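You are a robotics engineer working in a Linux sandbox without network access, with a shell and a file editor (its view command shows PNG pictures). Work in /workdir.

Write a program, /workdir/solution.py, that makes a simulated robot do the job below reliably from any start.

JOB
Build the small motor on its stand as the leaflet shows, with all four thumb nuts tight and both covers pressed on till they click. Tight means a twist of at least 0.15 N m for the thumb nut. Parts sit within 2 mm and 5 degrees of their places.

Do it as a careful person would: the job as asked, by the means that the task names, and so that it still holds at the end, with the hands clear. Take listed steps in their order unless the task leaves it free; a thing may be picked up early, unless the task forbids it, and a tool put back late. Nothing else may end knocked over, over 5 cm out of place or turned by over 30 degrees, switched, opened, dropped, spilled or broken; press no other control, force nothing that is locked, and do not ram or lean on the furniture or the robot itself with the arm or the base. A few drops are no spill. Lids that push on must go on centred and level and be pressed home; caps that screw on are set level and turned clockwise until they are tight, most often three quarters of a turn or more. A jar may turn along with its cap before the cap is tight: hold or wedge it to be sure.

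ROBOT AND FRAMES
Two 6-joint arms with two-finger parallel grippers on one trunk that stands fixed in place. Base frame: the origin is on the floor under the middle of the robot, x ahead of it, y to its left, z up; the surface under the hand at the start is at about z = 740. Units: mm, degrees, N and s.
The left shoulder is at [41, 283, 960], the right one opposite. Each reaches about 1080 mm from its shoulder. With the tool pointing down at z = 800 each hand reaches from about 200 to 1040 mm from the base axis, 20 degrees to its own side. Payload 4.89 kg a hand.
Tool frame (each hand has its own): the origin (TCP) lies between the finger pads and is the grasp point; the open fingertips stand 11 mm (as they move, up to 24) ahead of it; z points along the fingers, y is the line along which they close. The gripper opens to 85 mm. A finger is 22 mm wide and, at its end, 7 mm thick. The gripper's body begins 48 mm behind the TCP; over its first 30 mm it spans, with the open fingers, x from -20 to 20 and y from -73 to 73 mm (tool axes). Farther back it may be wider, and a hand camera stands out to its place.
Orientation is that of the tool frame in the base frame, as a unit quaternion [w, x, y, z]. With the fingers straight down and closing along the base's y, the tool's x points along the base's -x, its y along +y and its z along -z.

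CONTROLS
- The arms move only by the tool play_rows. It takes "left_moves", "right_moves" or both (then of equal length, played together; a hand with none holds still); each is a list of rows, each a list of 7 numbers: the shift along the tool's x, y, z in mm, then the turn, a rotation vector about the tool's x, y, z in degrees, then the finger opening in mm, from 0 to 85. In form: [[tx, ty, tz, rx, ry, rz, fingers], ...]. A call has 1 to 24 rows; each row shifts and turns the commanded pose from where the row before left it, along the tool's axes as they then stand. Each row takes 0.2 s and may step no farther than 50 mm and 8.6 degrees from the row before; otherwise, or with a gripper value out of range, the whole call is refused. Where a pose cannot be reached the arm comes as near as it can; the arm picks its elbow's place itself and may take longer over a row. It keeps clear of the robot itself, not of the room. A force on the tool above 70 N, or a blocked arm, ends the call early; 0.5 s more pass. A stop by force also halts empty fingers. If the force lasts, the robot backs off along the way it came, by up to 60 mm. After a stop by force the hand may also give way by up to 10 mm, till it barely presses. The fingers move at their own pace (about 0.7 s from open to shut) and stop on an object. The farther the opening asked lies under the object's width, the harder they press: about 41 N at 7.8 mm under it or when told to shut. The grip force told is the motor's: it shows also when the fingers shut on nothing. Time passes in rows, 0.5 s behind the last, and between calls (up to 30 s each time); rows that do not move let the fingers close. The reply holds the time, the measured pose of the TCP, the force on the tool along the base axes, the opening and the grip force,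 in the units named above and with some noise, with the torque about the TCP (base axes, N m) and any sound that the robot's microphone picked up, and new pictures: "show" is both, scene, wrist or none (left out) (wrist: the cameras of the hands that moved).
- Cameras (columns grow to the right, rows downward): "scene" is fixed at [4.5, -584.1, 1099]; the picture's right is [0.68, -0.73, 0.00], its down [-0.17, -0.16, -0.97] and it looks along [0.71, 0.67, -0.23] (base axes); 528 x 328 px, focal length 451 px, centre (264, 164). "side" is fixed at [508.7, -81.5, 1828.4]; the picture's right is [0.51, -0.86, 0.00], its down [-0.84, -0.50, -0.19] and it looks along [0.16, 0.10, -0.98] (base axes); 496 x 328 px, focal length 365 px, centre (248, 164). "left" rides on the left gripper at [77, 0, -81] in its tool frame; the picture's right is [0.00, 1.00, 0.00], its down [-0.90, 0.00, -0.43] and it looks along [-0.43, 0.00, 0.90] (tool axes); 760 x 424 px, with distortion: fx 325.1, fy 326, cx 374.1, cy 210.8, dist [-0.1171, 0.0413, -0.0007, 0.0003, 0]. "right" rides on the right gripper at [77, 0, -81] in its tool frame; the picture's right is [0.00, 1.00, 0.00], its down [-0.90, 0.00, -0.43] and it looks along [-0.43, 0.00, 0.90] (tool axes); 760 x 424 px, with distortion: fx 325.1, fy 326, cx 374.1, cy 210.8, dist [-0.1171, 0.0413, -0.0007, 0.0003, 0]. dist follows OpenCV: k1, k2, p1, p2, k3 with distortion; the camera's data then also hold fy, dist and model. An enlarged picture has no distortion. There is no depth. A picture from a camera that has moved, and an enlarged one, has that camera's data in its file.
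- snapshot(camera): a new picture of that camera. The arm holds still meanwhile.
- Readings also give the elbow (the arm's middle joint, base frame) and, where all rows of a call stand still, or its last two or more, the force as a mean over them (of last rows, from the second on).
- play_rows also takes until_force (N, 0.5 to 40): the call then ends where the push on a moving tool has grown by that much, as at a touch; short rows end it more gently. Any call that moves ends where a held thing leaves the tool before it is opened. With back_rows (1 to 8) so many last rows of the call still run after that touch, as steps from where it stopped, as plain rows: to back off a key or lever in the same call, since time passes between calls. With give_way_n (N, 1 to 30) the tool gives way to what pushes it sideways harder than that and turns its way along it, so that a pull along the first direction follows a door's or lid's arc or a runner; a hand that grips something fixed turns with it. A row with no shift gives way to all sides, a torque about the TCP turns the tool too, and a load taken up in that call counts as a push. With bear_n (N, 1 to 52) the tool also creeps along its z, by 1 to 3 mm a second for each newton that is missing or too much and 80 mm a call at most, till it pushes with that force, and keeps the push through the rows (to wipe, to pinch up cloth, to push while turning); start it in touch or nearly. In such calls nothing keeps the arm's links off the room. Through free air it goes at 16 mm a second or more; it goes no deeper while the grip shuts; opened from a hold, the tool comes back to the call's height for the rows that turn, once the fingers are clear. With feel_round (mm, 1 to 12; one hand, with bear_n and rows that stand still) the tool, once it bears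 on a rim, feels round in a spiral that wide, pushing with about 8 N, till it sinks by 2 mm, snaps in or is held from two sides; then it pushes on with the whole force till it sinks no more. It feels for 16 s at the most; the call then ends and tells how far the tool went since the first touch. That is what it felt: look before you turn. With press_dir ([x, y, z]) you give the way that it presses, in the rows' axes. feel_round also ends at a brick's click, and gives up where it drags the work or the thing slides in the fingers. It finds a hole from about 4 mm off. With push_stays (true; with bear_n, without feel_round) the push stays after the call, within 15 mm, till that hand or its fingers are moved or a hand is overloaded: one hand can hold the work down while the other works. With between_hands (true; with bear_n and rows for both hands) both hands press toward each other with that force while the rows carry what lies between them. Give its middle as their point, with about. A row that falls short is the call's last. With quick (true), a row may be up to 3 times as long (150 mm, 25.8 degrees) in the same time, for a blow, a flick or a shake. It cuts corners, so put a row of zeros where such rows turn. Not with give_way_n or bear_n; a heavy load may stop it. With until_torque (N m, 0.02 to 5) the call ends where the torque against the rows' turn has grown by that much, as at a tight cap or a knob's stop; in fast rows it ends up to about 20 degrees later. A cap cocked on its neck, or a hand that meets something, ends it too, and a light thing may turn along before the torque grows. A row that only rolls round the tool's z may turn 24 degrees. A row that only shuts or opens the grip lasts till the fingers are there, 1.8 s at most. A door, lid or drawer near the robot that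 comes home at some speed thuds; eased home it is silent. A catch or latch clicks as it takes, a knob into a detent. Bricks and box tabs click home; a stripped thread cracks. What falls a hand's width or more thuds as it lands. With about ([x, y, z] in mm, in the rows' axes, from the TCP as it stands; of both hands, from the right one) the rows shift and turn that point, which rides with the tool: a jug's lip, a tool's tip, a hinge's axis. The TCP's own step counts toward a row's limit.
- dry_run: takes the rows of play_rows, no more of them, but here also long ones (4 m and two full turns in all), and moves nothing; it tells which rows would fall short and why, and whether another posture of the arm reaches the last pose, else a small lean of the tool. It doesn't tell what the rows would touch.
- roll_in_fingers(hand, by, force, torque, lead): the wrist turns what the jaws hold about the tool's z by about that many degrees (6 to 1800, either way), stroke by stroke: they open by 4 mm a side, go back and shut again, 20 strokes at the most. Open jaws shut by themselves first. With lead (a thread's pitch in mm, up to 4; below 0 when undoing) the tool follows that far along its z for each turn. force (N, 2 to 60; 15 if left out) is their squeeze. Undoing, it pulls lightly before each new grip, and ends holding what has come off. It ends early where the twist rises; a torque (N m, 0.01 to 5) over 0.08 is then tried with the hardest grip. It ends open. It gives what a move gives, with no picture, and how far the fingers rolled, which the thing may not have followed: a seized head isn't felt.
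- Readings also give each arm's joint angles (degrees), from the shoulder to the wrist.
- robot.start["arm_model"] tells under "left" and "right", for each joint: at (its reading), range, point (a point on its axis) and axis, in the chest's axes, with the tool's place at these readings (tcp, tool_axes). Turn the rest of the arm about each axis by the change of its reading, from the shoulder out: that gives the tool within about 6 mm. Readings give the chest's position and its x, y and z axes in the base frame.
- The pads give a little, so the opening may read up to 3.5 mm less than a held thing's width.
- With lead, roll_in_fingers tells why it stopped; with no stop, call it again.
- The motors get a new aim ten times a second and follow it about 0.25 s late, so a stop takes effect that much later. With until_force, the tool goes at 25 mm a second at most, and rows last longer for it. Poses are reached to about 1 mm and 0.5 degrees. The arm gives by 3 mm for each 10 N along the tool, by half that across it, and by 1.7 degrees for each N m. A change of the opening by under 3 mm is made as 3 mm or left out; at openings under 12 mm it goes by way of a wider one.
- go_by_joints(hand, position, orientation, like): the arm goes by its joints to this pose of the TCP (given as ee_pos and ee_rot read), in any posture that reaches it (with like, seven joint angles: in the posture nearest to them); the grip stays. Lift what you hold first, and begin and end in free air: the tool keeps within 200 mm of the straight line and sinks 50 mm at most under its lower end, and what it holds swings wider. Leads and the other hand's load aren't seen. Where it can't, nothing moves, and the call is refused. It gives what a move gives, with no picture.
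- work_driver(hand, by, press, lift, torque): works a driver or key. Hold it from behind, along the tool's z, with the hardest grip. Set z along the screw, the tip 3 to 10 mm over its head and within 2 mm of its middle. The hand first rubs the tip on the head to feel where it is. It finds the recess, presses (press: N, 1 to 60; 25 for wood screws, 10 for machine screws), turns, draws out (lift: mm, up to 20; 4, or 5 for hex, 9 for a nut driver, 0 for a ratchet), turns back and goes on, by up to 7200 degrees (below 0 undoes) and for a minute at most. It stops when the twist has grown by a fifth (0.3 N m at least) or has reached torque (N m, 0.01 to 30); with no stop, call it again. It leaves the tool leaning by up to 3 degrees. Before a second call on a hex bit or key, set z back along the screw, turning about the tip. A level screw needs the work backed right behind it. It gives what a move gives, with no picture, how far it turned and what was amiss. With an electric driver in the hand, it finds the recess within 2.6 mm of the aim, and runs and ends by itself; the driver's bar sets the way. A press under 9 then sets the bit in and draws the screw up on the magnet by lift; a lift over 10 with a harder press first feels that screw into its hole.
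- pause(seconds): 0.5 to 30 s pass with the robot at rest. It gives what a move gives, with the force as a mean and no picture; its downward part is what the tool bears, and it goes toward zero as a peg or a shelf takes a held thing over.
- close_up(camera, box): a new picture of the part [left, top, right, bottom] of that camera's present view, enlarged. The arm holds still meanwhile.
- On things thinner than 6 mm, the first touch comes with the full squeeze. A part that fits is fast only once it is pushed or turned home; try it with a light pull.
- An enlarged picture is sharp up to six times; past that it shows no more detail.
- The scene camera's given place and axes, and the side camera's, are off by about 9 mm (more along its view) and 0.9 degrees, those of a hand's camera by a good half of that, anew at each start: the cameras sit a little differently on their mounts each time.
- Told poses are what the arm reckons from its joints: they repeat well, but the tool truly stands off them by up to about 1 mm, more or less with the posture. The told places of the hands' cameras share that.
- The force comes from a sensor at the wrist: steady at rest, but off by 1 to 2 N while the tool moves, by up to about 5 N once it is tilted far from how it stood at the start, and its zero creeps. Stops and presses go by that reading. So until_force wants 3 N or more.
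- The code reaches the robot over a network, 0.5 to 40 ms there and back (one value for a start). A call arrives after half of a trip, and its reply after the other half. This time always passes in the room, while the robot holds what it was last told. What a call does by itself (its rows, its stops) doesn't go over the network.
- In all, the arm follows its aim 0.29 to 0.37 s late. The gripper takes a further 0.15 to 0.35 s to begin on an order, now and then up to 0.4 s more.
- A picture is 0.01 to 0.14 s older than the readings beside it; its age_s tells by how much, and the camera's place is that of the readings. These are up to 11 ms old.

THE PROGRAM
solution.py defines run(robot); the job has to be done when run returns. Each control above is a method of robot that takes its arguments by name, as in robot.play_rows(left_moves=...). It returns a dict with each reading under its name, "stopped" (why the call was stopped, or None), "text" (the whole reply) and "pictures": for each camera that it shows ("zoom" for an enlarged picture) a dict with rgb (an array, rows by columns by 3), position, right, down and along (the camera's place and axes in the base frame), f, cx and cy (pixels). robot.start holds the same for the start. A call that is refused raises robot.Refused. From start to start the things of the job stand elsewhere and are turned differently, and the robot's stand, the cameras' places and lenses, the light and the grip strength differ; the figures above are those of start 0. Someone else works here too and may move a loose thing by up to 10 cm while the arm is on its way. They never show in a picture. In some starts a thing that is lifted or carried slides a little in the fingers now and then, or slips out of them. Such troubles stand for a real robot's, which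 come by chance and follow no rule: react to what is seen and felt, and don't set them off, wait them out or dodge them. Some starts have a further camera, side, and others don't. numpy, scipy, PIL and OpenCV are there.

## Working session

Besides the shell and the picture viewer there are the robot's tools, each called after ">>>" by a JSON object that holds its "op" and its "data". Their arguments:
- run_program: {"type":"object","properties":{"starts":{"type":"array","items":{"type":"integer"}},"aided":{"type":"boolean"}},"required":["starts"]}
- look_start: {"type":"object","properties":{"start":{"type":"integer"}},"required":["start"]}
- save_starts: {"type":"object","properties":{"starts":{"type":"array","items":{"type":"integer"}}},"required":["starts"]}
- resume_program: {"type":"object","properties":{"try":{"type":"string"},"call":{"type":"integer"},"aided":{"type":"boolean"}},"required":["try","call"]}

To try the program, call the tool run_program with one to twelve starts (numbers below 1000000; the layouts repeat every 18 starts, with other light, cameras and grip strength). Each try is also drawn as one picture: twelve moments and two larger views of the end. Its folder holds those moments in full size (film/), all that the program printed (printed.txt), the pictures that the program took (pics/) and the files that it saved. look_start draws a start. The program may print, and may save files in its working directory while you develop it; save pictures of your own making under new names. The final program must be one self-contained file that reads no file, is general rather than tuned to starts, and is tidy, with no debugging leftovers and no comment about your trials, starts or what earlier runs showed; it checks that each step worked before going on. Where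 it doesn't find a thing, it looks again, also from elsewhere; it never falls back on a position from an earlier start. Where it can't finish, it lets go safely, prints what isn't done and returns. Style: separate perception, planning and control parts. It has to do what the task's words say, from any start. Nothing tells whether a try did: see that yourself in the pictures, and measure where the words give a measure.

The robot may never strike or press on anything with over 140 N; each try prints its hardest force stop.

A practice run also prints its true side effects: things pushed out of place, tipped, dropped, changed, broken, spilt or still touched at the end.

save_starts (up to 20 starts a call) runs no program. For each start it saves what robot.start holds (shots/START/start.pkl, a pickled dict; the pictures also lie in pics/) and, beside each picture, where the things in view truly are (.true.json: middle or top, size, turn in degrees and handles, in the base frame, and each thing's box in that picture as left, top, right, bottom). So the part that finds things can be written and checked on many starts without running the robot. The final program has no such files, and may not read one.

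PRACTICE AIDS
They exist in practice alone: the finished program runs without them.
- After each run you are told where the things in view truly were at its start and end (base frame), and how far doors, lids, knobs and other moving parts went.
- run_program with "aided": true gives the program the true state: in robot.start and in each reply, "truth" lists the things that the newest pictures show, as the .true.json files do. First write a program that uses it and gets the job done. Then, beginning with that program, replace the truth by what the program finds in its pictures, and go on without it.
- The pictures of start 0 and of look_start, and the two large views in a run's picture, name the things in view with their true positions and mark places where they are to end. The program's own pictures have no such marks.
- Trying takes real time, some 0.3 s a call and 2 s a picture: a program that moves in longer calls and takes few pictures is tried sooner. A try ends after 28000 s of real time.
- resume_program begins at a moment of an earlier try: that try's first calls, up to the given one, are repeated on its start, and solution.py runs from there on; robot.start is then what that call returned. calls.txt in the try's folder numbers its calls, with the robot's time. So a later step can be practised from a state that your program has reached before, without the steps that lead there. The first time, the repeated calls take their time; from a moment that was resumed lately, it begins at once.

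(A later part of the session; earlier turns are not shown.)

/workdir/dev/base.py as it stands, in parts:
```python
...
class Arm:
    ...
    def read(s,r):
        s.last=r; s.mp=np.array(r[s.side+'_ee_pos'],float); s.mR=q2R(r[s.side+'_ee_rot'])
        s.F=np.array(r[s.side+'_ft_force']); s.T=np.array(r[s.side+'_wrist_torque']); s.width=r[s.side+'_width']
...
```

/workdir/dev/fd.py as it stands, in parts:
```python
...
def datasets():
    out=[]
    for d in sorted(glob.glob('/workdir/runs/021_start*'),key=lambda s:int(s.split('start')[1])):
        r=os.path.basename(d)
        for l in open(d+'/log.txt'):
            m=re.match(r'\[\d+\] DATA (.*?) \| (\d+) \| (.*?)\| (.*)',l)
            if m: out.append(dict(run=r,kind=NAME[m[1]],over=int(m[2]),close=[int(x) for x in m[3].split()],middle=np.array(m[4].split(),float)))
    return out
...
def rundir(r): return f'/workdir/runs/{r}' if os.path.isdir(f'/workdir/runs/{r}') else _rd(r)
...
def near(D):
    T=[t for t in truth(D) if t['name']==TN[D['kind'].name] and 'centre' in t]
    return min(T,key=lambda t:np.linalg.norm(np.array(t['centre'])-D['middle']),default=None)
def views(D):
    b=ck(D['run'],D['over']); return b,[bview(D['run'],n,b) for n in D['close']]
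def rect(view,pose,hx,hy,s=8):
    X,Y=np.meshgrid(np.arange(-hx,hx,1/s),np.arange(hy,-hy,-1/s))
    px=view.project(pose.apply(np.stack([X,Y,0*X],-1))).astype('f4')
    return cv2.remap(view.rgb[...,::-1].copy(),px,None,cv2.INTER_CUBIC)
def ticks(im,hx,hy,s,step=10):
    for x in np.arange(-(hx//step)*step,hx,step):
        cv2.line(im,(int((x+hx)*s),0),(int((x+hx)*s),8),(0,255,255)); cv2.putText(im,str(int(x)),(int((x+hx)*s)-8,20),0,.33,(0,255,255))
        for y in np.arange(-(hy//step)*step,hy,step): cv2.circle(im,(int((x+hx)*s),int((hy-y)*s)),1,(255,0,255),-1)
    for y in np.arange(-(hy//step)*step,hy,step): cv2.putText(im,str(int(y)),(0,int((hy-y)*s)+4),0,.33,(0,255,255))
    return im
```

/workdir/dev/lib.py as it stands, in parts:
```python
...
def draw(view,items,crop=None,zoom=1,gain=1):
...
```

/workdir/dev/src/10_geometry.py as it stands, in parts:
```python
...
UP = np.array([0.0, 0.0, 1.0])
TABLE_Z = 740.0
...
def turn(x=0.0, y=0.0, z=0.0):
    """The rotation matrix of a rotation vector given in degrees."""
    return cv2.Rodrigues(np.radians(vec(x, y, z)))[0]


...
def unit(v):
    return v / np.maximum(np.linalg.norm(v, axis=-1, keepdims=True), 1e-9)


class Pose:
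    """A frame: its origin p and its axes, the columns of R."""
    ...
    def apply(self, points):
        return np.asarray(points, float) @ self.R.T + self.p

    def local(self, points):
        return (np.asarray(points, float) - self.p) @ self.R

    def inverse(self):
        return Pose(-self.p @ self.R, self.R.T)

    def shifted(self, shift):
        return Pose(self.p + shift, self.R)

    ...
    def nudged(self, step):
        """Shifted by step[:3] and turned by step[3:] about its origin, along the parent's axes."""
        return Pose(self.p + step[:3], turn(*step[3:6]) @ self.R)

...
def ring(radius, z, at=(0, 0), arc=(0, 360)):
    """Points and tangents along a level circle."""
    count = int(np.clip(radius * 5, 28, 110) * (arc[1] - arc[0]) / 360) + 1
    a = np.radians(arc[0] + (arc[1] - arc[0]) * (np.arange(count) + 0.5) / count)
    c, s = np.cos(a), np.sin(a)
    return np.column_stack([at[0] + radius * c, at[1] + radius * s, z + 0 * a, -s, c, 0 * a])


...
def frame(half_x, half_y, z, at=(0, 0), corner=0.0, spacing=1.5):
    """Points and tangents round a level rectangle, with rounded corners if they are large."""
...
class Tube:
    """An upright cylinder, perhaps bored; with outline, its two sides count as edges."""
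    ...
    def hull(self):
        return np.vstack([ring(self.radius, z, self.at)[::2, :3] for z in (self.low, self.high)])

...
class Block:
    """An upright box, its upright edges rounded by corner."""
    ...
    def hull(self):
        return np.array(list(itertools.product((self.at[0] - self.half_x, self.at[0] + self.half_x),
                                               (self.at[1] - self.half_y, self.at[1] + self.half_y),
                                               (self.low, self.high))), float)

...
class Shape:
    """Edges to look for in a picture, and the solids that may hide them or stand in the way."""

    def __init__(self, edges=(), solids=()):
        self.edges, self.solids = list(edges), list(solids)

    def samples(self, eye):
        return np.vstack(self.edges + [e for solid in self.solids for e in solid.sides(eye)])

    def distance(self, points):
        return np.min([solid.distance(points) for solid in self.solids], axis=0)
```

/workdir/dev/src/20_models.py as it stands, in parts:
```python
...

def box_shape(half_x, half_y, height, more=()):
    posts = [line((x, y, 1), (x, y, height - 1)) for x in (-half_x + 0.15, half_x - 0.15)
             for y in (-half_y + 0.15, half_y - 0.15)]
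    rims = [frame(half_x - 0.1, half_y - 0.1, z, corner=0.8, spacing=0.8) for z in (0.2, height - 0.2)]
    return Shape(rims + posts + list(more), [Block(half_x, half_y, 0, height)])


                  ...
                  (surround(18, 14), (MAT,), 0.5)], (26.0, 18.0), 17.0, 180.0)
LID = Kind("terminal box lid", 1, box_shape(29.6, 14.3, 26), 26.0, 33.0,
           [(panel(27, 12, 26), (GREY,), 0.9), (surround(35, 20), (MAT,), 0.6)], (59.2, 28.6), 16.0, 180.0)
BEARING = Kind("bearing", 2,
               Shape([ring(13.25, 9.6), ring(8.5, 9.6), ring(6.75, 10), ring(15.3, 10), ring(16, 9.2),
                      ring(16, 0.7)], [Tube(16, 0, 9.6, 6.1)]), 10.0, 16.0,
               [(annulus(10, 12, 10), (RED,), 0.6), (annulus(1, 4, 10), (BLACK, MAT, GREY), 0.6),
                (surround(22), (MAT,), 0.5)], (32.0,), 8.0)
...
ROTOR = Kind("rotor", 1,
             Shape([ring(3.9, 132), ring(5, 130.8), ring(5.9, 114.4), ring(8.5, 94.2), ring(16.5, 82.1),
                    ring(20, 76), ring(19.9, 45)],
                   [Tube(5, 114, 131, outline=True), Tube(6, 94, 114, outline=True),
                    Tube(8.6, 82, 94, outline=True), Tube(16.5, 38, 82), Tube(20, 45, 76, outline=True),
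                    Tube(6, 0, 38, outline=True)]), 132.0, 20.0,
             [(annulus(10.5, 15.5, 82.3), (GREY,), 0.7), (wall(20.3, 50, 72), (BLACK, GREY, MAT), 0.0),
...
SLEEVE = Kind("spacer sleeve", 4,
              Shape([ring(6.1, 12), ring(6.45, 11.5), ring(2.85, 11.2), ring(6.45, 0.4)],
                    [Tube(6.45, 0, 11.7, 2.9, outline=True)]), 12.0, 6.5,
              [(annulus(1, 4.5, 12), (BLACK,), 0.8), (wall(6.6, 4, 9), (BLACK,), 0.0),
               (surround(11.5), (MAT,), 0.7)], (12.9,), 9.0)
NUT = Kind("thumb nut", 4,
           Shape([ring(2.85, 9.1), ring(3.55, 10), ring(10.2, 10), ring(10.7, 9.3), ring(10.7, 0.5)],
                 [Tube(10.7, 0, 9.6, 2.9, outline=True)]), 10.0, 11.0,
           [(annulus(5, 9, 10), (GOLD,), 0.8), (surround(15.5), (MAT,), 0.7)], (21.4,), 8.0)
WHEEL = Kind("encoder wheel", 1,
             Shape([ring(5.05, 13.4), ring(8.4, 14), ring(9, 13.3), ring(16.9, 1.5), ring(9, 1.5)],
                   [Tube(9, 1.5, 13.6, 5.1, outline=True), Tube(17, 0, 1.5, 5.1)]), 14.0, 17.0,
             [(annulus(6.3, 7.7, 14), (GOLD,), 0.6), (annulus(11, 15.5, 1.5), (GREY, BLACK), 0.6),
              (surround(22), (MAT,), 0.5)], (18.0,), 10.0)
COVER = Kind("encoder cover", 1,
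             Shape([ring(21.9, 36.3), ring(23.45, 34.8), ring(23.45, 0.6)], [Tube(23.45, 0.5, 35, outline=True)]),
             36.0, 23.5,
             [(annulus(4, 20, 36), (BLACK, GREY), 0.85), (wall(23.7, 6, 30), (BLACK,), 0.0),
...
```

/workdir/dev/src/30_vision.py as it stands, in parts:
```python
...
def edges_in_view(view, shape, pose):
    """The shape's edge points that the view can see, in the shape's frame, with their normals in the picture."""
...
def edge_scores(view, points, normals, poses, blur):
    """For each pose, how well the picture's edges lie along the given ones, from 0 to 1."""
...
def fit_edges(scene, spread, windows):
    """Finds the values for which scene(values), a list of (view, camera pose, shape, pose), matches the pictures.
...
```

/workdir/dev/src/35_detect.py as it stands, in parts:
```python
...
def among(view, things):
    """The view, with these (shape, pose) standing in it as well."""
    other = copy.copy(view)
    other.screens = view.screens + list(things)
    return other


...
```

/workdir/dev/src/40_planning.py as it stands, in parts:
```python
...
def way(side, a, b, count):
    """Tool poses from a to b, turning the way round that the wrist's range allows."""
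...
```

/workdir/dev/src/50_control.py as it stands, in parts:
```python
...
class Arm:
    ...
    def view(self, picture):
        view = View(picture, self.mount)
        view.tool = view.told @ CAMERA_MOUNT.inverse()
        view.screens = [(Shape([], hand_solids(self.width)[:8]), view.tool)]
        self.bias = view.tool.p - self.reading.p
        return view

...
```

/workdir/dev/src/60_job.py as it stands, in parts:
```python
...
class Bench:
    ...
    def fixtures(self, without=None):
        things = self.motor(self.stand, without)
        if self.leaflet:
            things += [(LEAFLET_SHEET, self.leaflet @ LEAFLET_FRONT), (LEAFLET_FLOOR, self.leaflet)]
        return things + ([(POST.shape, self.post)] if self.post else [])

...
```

View /workdir/v/m.png

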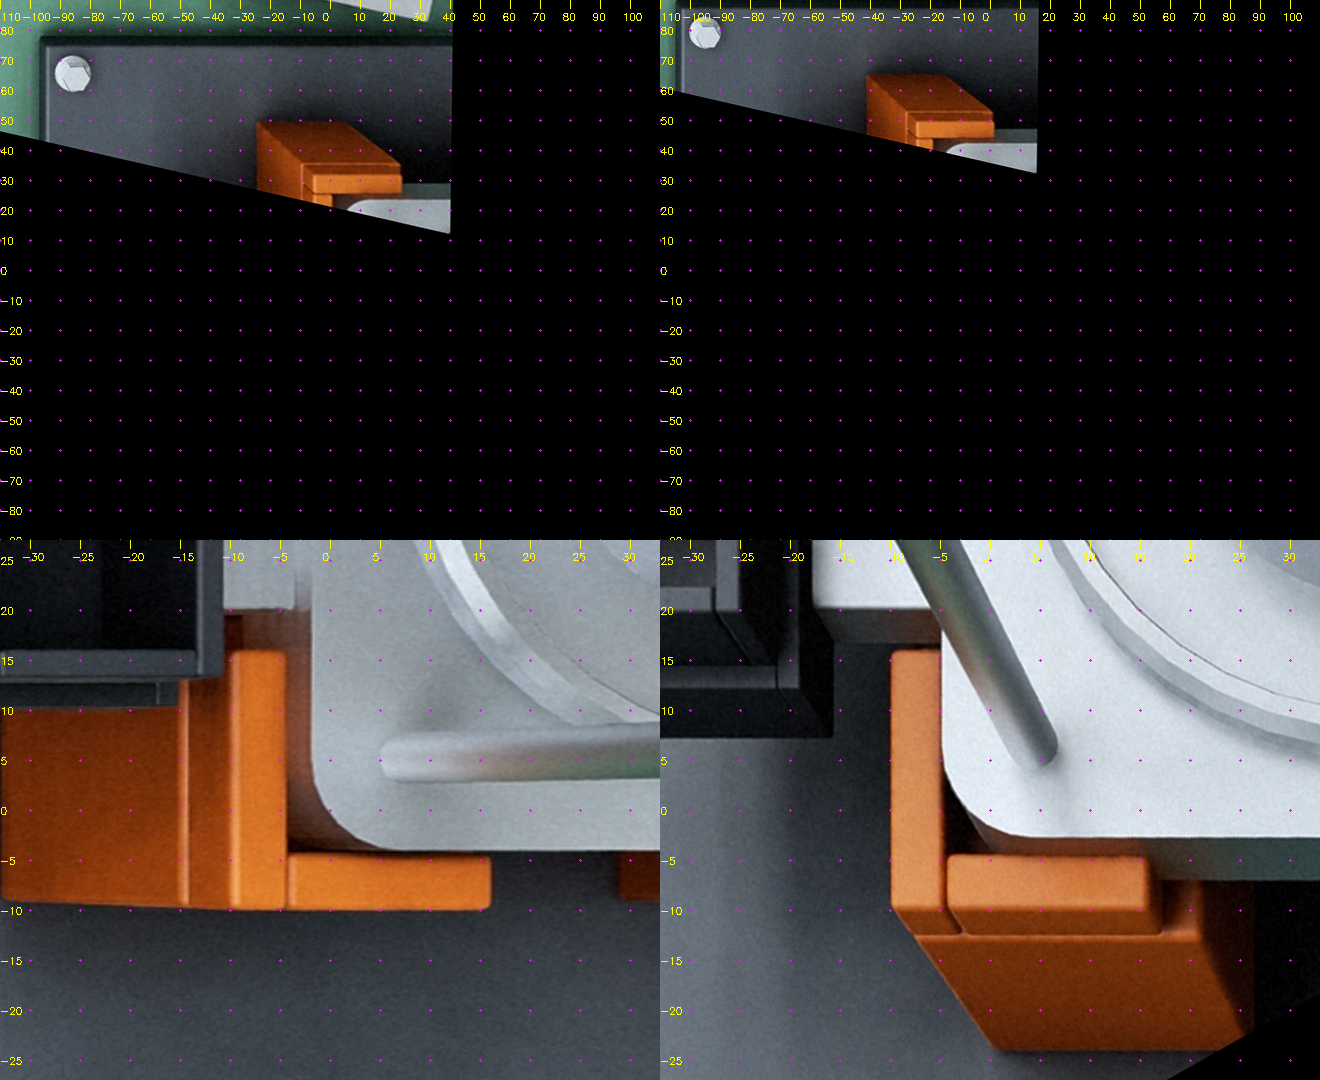

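```bash
cd /workdir/dev; mkdir -p old/src_021; cp src/* old/src_021/; python - <<'E'
import re
def sub(f,a,b,n=1):
    s=open(f).read(); assert s.count(a)>=1,(f,a); assert n==0 or s.count(a)==n,(f,a,s.count(a)); open(f,'w').write(s.replace(a,b))
g='src/10_geometry.py'
sub(g,'''    """Edges to look for in a picture, and the solids that may hide them or stand in the way."""

    def __init__(self, edges=(), solids=()):
        self.edges, self.solids = list(edges), list(solids)

    def samples(self, eye):
        return np.vstack(self.edges + [e for solid in self.solids for e in solid.sides(eye)])
''','''    """Edges to look for in a picture, the solids that may hide them or stand in the way, and the underside's edges."""

    def __init__(self, edges=(), solids=(), under=()):
        self.edges, self.solids, self.under = list(edges), list(solids), list(under)

    def samples(self, eye):
        sides = [edge for solid in self.solids for edge in solid.sides(eye)]
        return np.vstack(self.edges + sides + (self.under if eye[2] < 0 else []))
''')
m='src/20_models.py'
sub(m,'''def box_shape(half_x, half_y, height, more=()):''','''def box_shape(half_x, half_y, height, more=(), under=()):''')
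sub(m,'''list(more), [Block(half_x, half_y, 0, height)])''','''list(more), [Block(half_x, half_y, 0, height)], under)''')
sub(m,'''box_shape(29.6, 14.3, 26), 26.0''','''box_shape(29.6, 14.3, 26, under=[frame(27.6, 12.3, 0, spacing=0.8)]), 26.0''')
sub(m,'''ring(16, 0.7)], [Tube(16, 0, 9.6, 6.1)]), 10.0''','''ring(16, 0.7)], [Tube(16, 0, 9.6, 6.1)], [ring(r, 0) for r in (6.75, 8.5, 13.25)]), 10.0''')
sub(m,'''Tube(6, 0, 38, outline=True)]), 132.0''','''Tube(6, 0, 38, outline=True)], [ring(6, 0.5), ring(16.5, 38)]), 132.0''')
sub(m,'''[Tube(6.45, 0, 11.7, 2.9, outline=True)]), 12.0''','''[Tube(6.45, 0, 11.7, 2.9, outline=True)], [ring(2.85, 0.8), ring(6.1, 0)]), 12.0''')
sub(m,'''[Tube(10.7, 0, 9.6, 2.9, outline=True)]), 10.0''','''[Tube(10.7, 0, 9.6, 2.9, outline=True)], [ring(3.55, 0), ring(10.2, 0)]), 10.0''')
sub(m,'''Tube(17, 0, 1.5, 5.1)]), 14.0''','''Tube(17, 0, 1.5, 5.1)], [ring(5.05, 0), ring(16.9, 0)]), 14.0''')
sub(m,'''[Tube(23.45, 0.5, 35, outline=True)]),
             36.0''','''[Tube(23.45, 0.5, 35, outline=True)],
                   [ring(21, 0)]), 36.0''')
E
cat > /tmp/lie.py <<'E'
def lies(kind):
    if kind.period:
        return [turn(), turn(x=90), turn(y=90), turn(x=180)]
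    tilts = {WHEEL: (0, 124, 180), NUT: (0, 90), SLEEVE: (0, 90), BEARING: (0, 90), ROTOR: (0, 90)}.get(kind, (0, 90, 180))
    return [turn(y=t) for t in tilts]

def about_middle(kind, middle, R):
    return Pose(middle - R[:, 2] * kind.height / 2, R)

def sweep(view, shape, pose, shifts, step):
    across = np.linalg.svd((pose.p - view.pose.p)[None])[2][1:] * step
    cells, back = np.unique(np.round(shifts @ across.T / step ** 2), axis=0, return_inverse=True)
    points, normals = edges_in_view(view, shape, pose)
    if len(points) < 12:
        return np.zeros(len(shifts))
    return edge_scores(view, points, normals, [pose.shifted(cell @ across) for cell in cells], 0.55 * step)[back.ravel()]

def fit_lies(views, kind, middle):
    step = max(kind.bulk / 9, 1.5)
    reach = 9 + kind.bulk / 3
    grid = np.arange(-reach, reach, step / 1.5)
    shifts = np.array([s for s in itertools.product(grid, grid, grid) if np.linalg.norm(s) < reach and abs(s[2]) < 14])
    swing = np.degrees(1.8 * step / np.hypot(kind.radius, kind.height / 2))
    fits = []
    for lie in lies(kind):
        found = []
        span = 360.0 if abs(lie[2, 2]) < 0.9 else kind.period
        for yaw in np.linspace(0, span, int(span / swing) + 1, endpoint=False):
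            pose = about_middle(kind, middle, turn(z=yaw) @ lie)
            scores = sum(sweep(view, kind.shape, pose, shifts, step) for view in views)
            scores[hull(kind, pose)[:, 2].min() + shifts[:, 2] < TABLE_Z - 2 - step / 2] = 0
            found.append((scores.max(), pose.shifted(shifts[scores.argmax()])))
        scores = np.array([f[0] for f in found])
        peaks = np.flatnonzero((scores >= np.roll(scores, 1)) & (scores >= np.roll(scores, -1)))
        for k in peaks[np.argsort(-scores[peaks])][:4 if kind.period else 2]:
            pose = found[k][1]
            centre = Pose(pose.apply(UP * kind.height / 2))
            fit = fit_edges(lambda x: [(v, v.pose, kind.shape, centre.nudged(x) @ centre.inverse() @ pose) for v in views],
                            (3, 3, 3, 8, 8, 8), (1.3 * step, step, 0.7 * step, 0.5 * step, 0.6))
            fit.pose = centre.nudged(fit.values) @ centre.inverse() @ pose
            fit.coarse = scores[k] / len(views)
            fits.append(fit)
    return fits
E
cat > t_lie.py <<'E'
from fd import *
import time
exec(open('/tmp/lie.py').read())
DS=datasets()
BAD={3,14,49,60,71,18,41,84,5,6,8,26,39,40,75,117}
def setup(i):
    D=DS[i]; b,V=views(D)
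    obs=[(p.kind.shape,p.pose) for p in b.bench.loose if p.kind.count]+b.bench.fixtures()
    return D,b,[among(v,obs) for v in V]
def job(i):
    D,b,V=setup(i); t=time.time(); F=fit_lies(V,D['kind'],D['middle']); return i,F,time.time()-t
if __name__=='__main__':
    from multiprocessing import Pool
    names=sys.argv[1].split(',')
    I=[i for i,D in enumerate(DS) if i not in BAD and any(n in D['kind'].name for n in names)]
    try: R=pickle.load(open('lies.pkl','rb'))
    except Exception: R={}
    for i,F,t in Pool(2).imap(job,I):
        R[i]=F; F=sorted(F,key=lambda f:-(f.support-.5)*f.count); D=DS[i]; T=near(D)
        print(i,D['kind'].name[:14],T and T['tilt'],f'{t:.0f}s',' | '.join(f"t{f.pose.tilt:.0f} s{f.support:.2f} n{f.count} z{hull(D['kind'],f.pose)[:,2].min()-740:.1f}" for f in F[:4]))
    pickle.dump(R,open('lies.pkl','wb'))
E
export OMP_NUM_THREADS=1 OPENBLAS_NUM_THREADS=1; time python t_lie.py "cover,lid,block,capacitor,wheel,rotor"
```

```text
0 rotor 92 7s t88 s0.30 n1408 z-6.0 | t88 s0.30 n1405 z-6.1 | t3 s0.17 n1433 z-56.4
1 terminal box l None 13s t91 s0.81 n1126 z-1.2 | t89 s0.59 n1401 z-1.1 | t7 s0.51 n936 z-1.3 | t176 s0.45 n1608 z0.4
2 encoder cover None 3s t16 s0.72 n964 z1.8 | t164 s0.70 n1002 z1.5 | t91 s0.23 n865 z-4.1 | t85 s0.21 n945 z1.5
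4 encoder wheel 0 2s t0 s0.86 n788 z1.0 | t120 s0.33 n642 z-4.7 | t176 s0.33 n657 z0.1 | t125 s0.31 n640 z0.9
11 rotor 91 7s t89 s0.28 n1465 z-5.3 | t91 s0.24 n1453 z-4.4 | t6 s0.13 n1415 z-56.5
12 encoder cover None 4s t0 s0.68 n968 z0.9 | t180 s0.64 n1016 z0.7 | t92 s0.27 n1046 z-7.7 | t92 s0.23 n1043 z-7.0
13 terminal block 0 7s t178 s0.55 n506 z-0.0 | t2 s0.53 n776 z0.1 | t176 s0.42 n506 z-0.9 | t99 s0.33 n663 z0.7
22 rotor 90 6s t90 s0.30 n1431 z-2.4 | t94 s0.13 n1032 z5.6 | t6 s0.16 n1461 z-58.7
23 encoder cover None 3s t0 s0.71 n968 z1.3 | t179 s0.68 n1010 z1.0 | t91 s0.20 n1037 z-6.5 | t88 s0.18 n976 z-7.3
24 capacitor 0 6s t90 s0.82 n599 z0.8 | t90 s0.81 n599 z0.8 | t180 s0.79 n599 z0.9 | t0 s0.76 n599 z0.9
25 encoder wheel 0 2s t0 s0.86 n790 z1.1 | t178 s0.41 n622 z-6.6 | t120 s0.34 n642 z-3.8 | t122 s0.25 n653 z-2.8
33 rotor 90 7s t90 s0.39 n1449 z-4.6 | t91 s0.28 n1430 z-4.7 | t3 s0.14 n1438 z-57.7
34 terminal box l None 13s t90 s0.59 n1433 z-0.2 | t1 s0.50 n1038 z3.1 | t92 s0.49 n1235 z0.2 | t179 s0.35 n1632 z2.8
35 encoder cover None 3s t1 s0.52 n966 z1.1 | t180 s0.50 n991 z0.8 | t93 s0.20 n967 z-5.7 | t81 s0.16 n1004 z-6.7
36 terminal block 90 8s t90 s0.72 n573 z-1.4 | t89 s0.59 n597 z-3.4 | t89 s0.54 n657 z-1.7 | t90 s0.51 n658 z-3.4
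37 capacitor 0 6s t180 s0.91 n596 z-1.0 | t90 s0.90 n595 z-1.2 | t90 s0.90 n595 z-1.2 | t0 s0.88 n596 z-1.0
38 encoder wheel 124 2s t125 s0.65 n638 z0.5 | t4 s0.34 n778 z-1.7 | t178 s0.27 n627 z-1.6 | t125 s0.25 n642 z-4.1
45 rotor 89 7s t88 s0.21 n811 z-3.5 | t92 s0.26 n1182 z-7.3 | t2 s0.14 n1413 z-54.6
46 terminal box l None 13s t180 s0.70 n1631 z-0.7 | t4 s0.48 n1036 z-1.6 | t93 s0.47 n1236 z-3.0 | t79 s0.39 n1425 z-5.4
47 encoder cover None 3s t156 s0.68 n969 z1.6 | t22 s0.47 n913 z1.4 | t93 s0.29 n969 z1.1 | t93 s0.26 n980 z0.7
48 terminal block 0 7s t1 s0.74 n770 z0.3 | t179 s0.70 n490 z0.4 | t173 s0.46 n508 z-1.7 | t92 s0.36 n646 z3.0
50 encoder wheel 0 2s t0 s0.90 n771 z1.0 | t116 s0.48 n578 z-0.1 | t127 s0.43 n636 z-1.7 | t176 s0.42 n661 z-2.2
57 rotor 90 7s t90 s0.27 n1389 z-0.6 | t95 s0.24 n1418 z-4.4 | t3 s0.13 n1407 z-55.8
58 terminal box l None 13s t1 s0.70 n1080 z-1.2 | t87 s0.56 n1278 z-2.7 | t179 s0.46 n1674 z-1.2 | t90 s0.42 n1476 z-3.2
59 encoder cover None 3s t179 s0.49 n1015 z0.4 | t1 s0.44 n967 z0.7 | t92 s0.26 n1037 z-7.5 | t86 s0.21 n968 z-7.0
61 encoder wheel 0 2s t1 s0.70 n788 z0.7 | t176 s0.41 n628 z-4.5 | t123 s0.31 n640 z-2.9 | t118 s0.26 n653 z-3.3
68 rotor 90 7s t89 s0.25 n1334 z-6.1 | t96 s0.24 n1387 z5.0 | t5 s0.15 n1421 z-56.6
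69 terminal box l None 14s t91 s0.72 n1277 z-1.1 | t91 s0.61 n1476 z-0.8 | t179 s0.41 n1673 z2.0 | t3 s0.35 n1079 z0.9
70 encoder cover None 3s t0 s0.63 n961 z-0.2 | t179 s0.62 n1010 z-0.4 | t89 s0.23 n952 z-8.2 | t86 s0.20 n1013 z-6.9
78 rotor 91 7s t93 s0.36 n1401 z-3.4 | t92 s0.17 n1314 z-3.8 | t1 s0.10 n1427 z-56.0
79 encoder cover 180 3s t180 s0.64 n1010 z0.9 | t0 s0.64 n967 z1.3 | t94 s0.23 n1053 z-7.6 | t90 s0.21 n1034 z-7.0
80 terminal block 90 7s t90 s0.65 n669 z-1.4 | t89 s0.60 n638 z-1.7 | t89 s0.49 n674 z-3.7 | t178 s0.44 n507 z-7.7
87 rotor 90 7s t93 s0.34 n1408 z-4.0 | t92 s0.22 n1442 z-4.4 | t2 s0.12 n1438 z-58.7
88 encoder cover None 3s t1 s0.50 n966 z1.6 | t179 s0.49 n992 z1.8 | t89 s0.25 n1010 z-6.6 | t92 s0.24 n958 z-6.2
89 terminal block 90 7s t89 s0.66 n642 z-1.8 | t90 s0.59 n643 z-1.7 | t89 s0.55 n638 z-0.1 | t177 s0.55 n488 z-5.4
90 capacitor 90 6s t89 s0.55 n595 z0.8 | t90 s0.55 n595 z0.9 | t90 s0.55 n595 z0.9 | t91 s0.54 n595 z0.8
91 encoder wheel 0 2s t0 s0.86 n779 z-0.5 | t180 s0.37 n638 z-0.1 | t122 s0.29 n659 z-2.3 | t124 s0.29 n639 z-4.2
99 rotor 89 7s t89 s0.47 n1427 z-1.3 | t94 s0.25 n904 z-2.8 | t3 s0.15 n1498 z-57.1
100 terminal box l None 13s t1 s0.63 n1081 z-1.3 | t87 s0.49 n1478 z-3.6 | t89 s0.46 n1278 z-3.5 | t179 s0.43 n1675 z-1.3
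101 encoder cover None 3s t159 s0.49 n970 z0.7 | t18 s0.44 n913 z2.0 | t85 s0.27 n957 z-0.1 | t97 s0.28 n1015 z-2.5
102 capacitor 0 6s t90 s0.84 n592 z0.2 | t90 s0.84 n595 z0.2 | t179 s0.81 n578 z0.3 | t1 s0.80 n576 z0.3
103 encoder wheel 0 2s t0 s0.77 n788 z0.7 | t119 s0.30 n655 z-4.6 | t173 s0.30 n662 z-0.6 | t123 s0.29 n662 z-2.6
110 rotor 90 7s t92 s0.45 n1445 z-2.4 | t92 s0.25 n1341 z-4.2 | t4 s0.11 n1440 z-56.6
111 terminal box l None 13s t180 s0.77 n1675 z-0.9 | t1 s0.69 n1081 z-0.7 | t93 s0.52 n1476 z-3.2 | t89 s0.47 n1278 z-2.9
112 encoder cover None 3s t15 s0.64 n933 z0.5 | t166 s0.63 n982 z0.6 | t93 s0.37 n943 z-2.6 | t97 s0.36 n979 z-2.8
113 capacitor 0 6s t90 s0.83 n572 z-0.9 | t90 s0.82 n572 z-1.0 | t179 s0.79 n570 z-0.9 | t1 s0.78 n570 z-0.8
114 encoder wheel 0 2s t0 s0.83 n791 z0.5 | t174 s0.42 n633 z-2.1 | t117 s0.36 n642 z-3.4 | t124 s0.35 n657 z0.3
122 rotor 90 6s t92 s0.26 n1430 z-1.4 | t87 s0.25 n1408 z-4.5 | t2 s0.12 n1417 z-55.7
123 terminal box l None 13s t90 s0.60 n1476 z-0.3 | t91 s0.57 n1278 z-0.8 | t0 s0.52 n1080 z1.9 | t177 s0.47 n1675 z2.1
124 encoder cover None 3s t0 s0.58 n968 z1.0 | t180 s0.50 n1018 z0.7 | t96 s0.24 n1035 z-6.7 | t84 s0.23 n1003 z-6.6
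125 terminal block 0 7s t179 s0.67 n506 z0.2 | t173 s0.45 n491 z-1.7 | t3 s0.45 n777 z-1.4 | t81 s0.40 n655 z-2.0
real	2m40.128s
user	5m13.802s
sys	0m2.340s
```

```bash
cd /workdir/dev; cat > t_l2.py <<'E'
from t_lie import *
R=pickle.load(open('lies.pkl','rb'))
def best(i): return max(R[i],key=lambda f:f.support)
ims=[]
for i in (99,33,57):
    D,b,V=setup(i); f=best(i)
    for v in V: ims.append(draw(v,[(ROTOR.shape,f.pose)],crop=25))
ims=[cv2.resize(i,None,fx=min(440/i.shape[1],330/i.shape[0]),fy=min(440/i.shape[1],330/i.shape[0])) for i in ims]
grid(ims,3)
E
python t_l2.py
```

```text
(no output)
```

View /workdir/v/m.png

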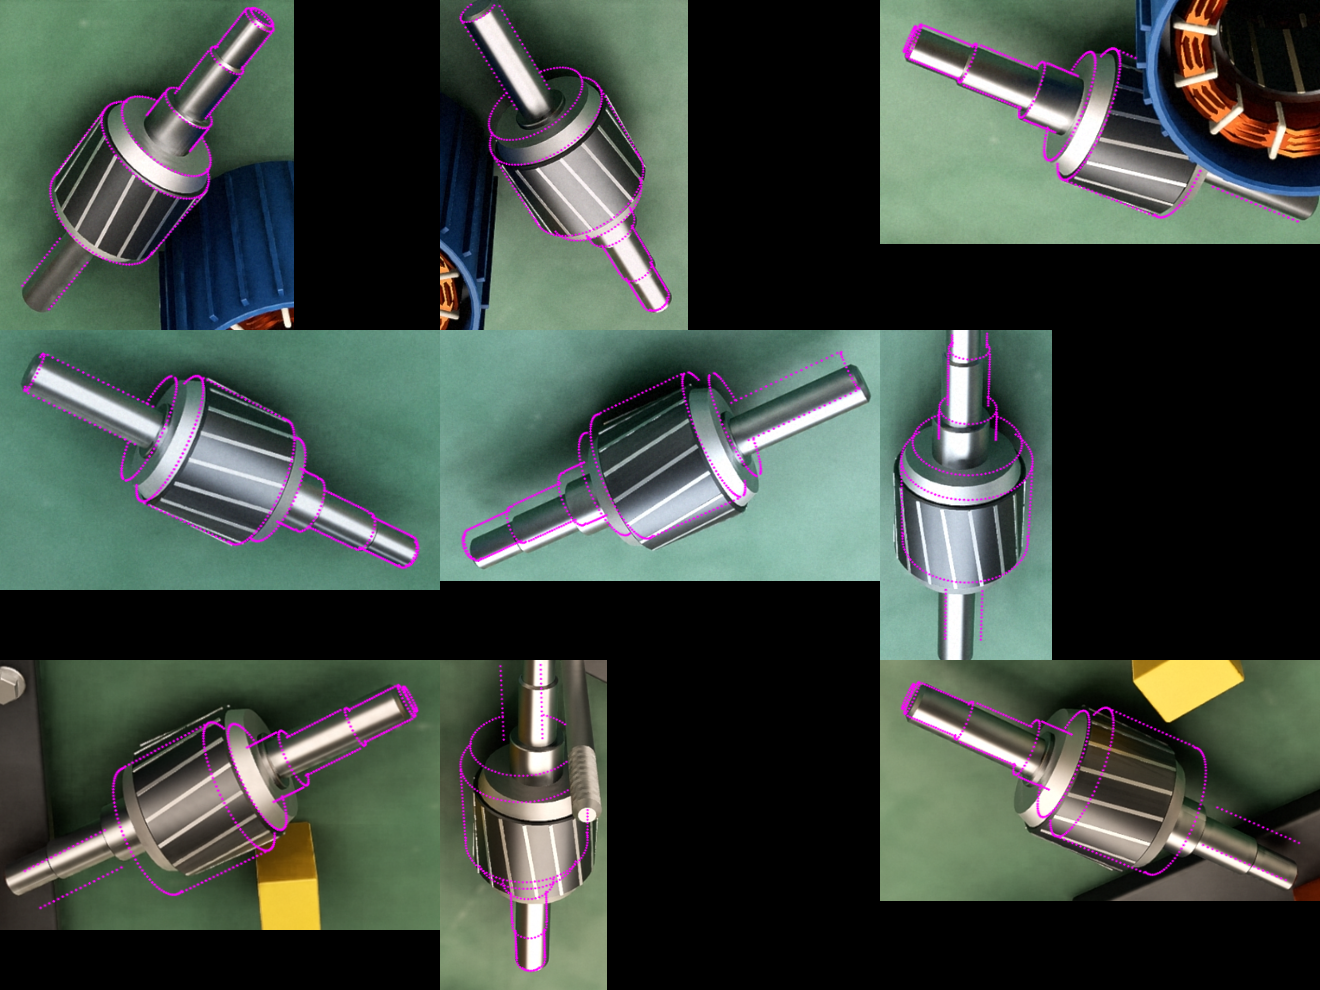

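```bash
cd /workdir/dev; python - <<'E'
from t_lie import *
R=pickle.load(open('lies.pkl','rb'))
for i,D in enumerate(DS):
    if D['kind'] is ROTOR or D['kind'] is SLEEVE and near(D) and near(D)['tilt']==90:
        o=[]
        for n in [D['over']]+D['close']+[D['close'][-1]+k for k in range(1,60)]:
            try: T=pickle.load(open(f"{rundir(D['run'])}/p{n:04d}.cam",'rb'))['truth'] or []
            except FileNotFoundError: continue
            T=[t for t in T if t['name']==TN[D['kind'].name] and t.get('tilt',0)>60 and np.linalg.norm(np.array(t['centre'])-D['middle'])<60]
            if T: o.append(f"{n}:{T[0]['centre'][0]:.0f},{T[0]['centre'][1]:.0f}")
        print(i,D['kind'].name,*o[:8])
E
```

```text
0 rotor 43:530,376 45:530,376 47:530,376 50:530,376 52:530,376 55:530,376 58:530,376 64:530,376
11 rotor 43:588,472 45:588,472 47:588,472 50:588,472 53:588,472 56:588,472 59:588,472 65:588,472
22 rotor 43:638,340 45:638,340 47:638,340 50:638,340 53:638,340 56:638,340 59:638,340 65:638,340
33 rotor 43:658,423 45:658,423 47:658,423 50:658,423 52:658,423 55:658,423 58:658,423 64:658,423
45 rotor 43:727,492 45:727,492 47:727,492 50:727,492 53:727,492 56:727,492 59:727,492 65:727,492
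53 spacer sleeve 216:628,31 219:628,31 221:628,31 224:628,31 226:628,31 229:628,31 232:628,31
57 rotor 43:772,222 45:772,222 47:772,222 50:772,222 52:772,222 55:772,222 58:772,222 64:772,222
62 spacer sleeve 150:628,-6 153:628,-6 155:628,-6 158:628,-6 160:628,-6 163:628,-6 166:628,-6 172:628,-6
68 rotor 43:743,326 45:743,326 47:743,326 50:743,326 52:743,326 55:743,326 58:743,326 64:743,326
73 spacer sleeve 183:653,-133 185:653,-133 187:653,-133 190:653,-133 193:653,-133 196:653,-133 199:653,-133 205:653,-133
78 rotor 43:668,364 45:668,364 47:668,364 50:668,364 53:668,364 56:668,364 59:668,364 64:668,364
81 spacer sleeve 115:707,-165 117:707,-165 119:707,-165 122:707,-165 124:707,-165 127:707,-165 130:707,-165 136:707,-165
87 rotor 43:608,280 45:608,280 47:608,280 50:608,280 52:608,280 55:608,280 60:608,280 63:608,280
99 rotor 43:611,408 45:612,408 47:612,408 50:612,408 52:612,408 55:612,408 58:612,408 64:612,408
104 spacer sleeve 149:700,-77 151:700,-77 153:700,-77 156:700,-77 158:700,-77 161:700,-77 164:700,-77 170:700,-77
110 rotor 43:786,291 45:786,291 47:786,291 50:786,291 52:786,291 55:786,291 58:786,291 64:786,291
122 rotor 43:661,462 45:661,462 47:661,462 50:661,462 52:661,462 55:661,462 58:661,462 64:661,462
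128 spacer sleeve 180:610,-167 182:610,-167 184:610,-167 187:610,-167 190:610,-167 193:610,-167 196:610,-167 202:610,-167
```

```bash
cd /workdir/dev; cat > t_l2.py <<'E'
from t_lie import *
R=pickle.load(open('lies.pkl','rb'))
def best(i): return max(R[i],key=lambda f:f.support)
ims=[]
for i,k in ((99,0),(99,1)):
    D,b,V=setup(i); f=best(i); v=V[k]
    ax=f.pose.R[:,2]; c=f.pose.apply((0,0,66)); n=unit(v.pose.p-c); y=unit(np.cross(n,ax)); 
    ims.append(ticks(rect(v,Pose(f.pose.apply((0,0,70)),np.column_stack([ax,y,np.cross(ax,y)])),75,25,9),75,25,9,5))
row=[]
D,b,V=setup(1); f=best(1); s=np.sign(f.pose.R[2,1]); row.append(ticks(rect(V[0],f.pose@Pose((0,14.3*s,13),np.column_stack([(-s,0,0),(0,0,1),(0,s,0)])),33,17,10),33,17,10,5))
D,b,V=setup(111); f=best(111); row.append(ticks(rect(V[0],f.pose,33,17,10),33,17,10,5))
ims.append(np.hstack(row)); row=[]
D,b,V=setup(79); f=[f for f in R[79] if f.pose.tilt>170][0]; row.append(ticks(rect(V[0],f.pose,26,17,10),26,17,10,5))
D,b,V=setup(90); f=best(90); s=np.sign(f.pose.R[2,1]); row.append(ticks(rect(V[0],f.pose@Pose((0,9*s,13),np.column_stack([(-s,0,0),(0,0,1),(0,s,0)])),17,17,10),17,17,10,5))
D,b,V=setup(37); f=[f for f in R[37] if f.pose.tilt<10][0]; s=np.sign(f.pose.local(V[0].pose.p)[1]); row.append(ticks(rect(V[0],f.pose@Pose((0,9*s,13),np.column_stack([(-s,0,0),(0,0,1),(0,s,0)])),17,17,10),17,17,10,5))
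ims.append(np.hstack(row))
W=max(i.shape[1] for i in ims)
cv2.imwrite('/workdir/v/m.png',np.vstack([np.pad(i,((0,0),(0,W-i.shape[1]),(0,0))) for i in ims]))
E
python t_l2.py
```

```text
(no output)
```

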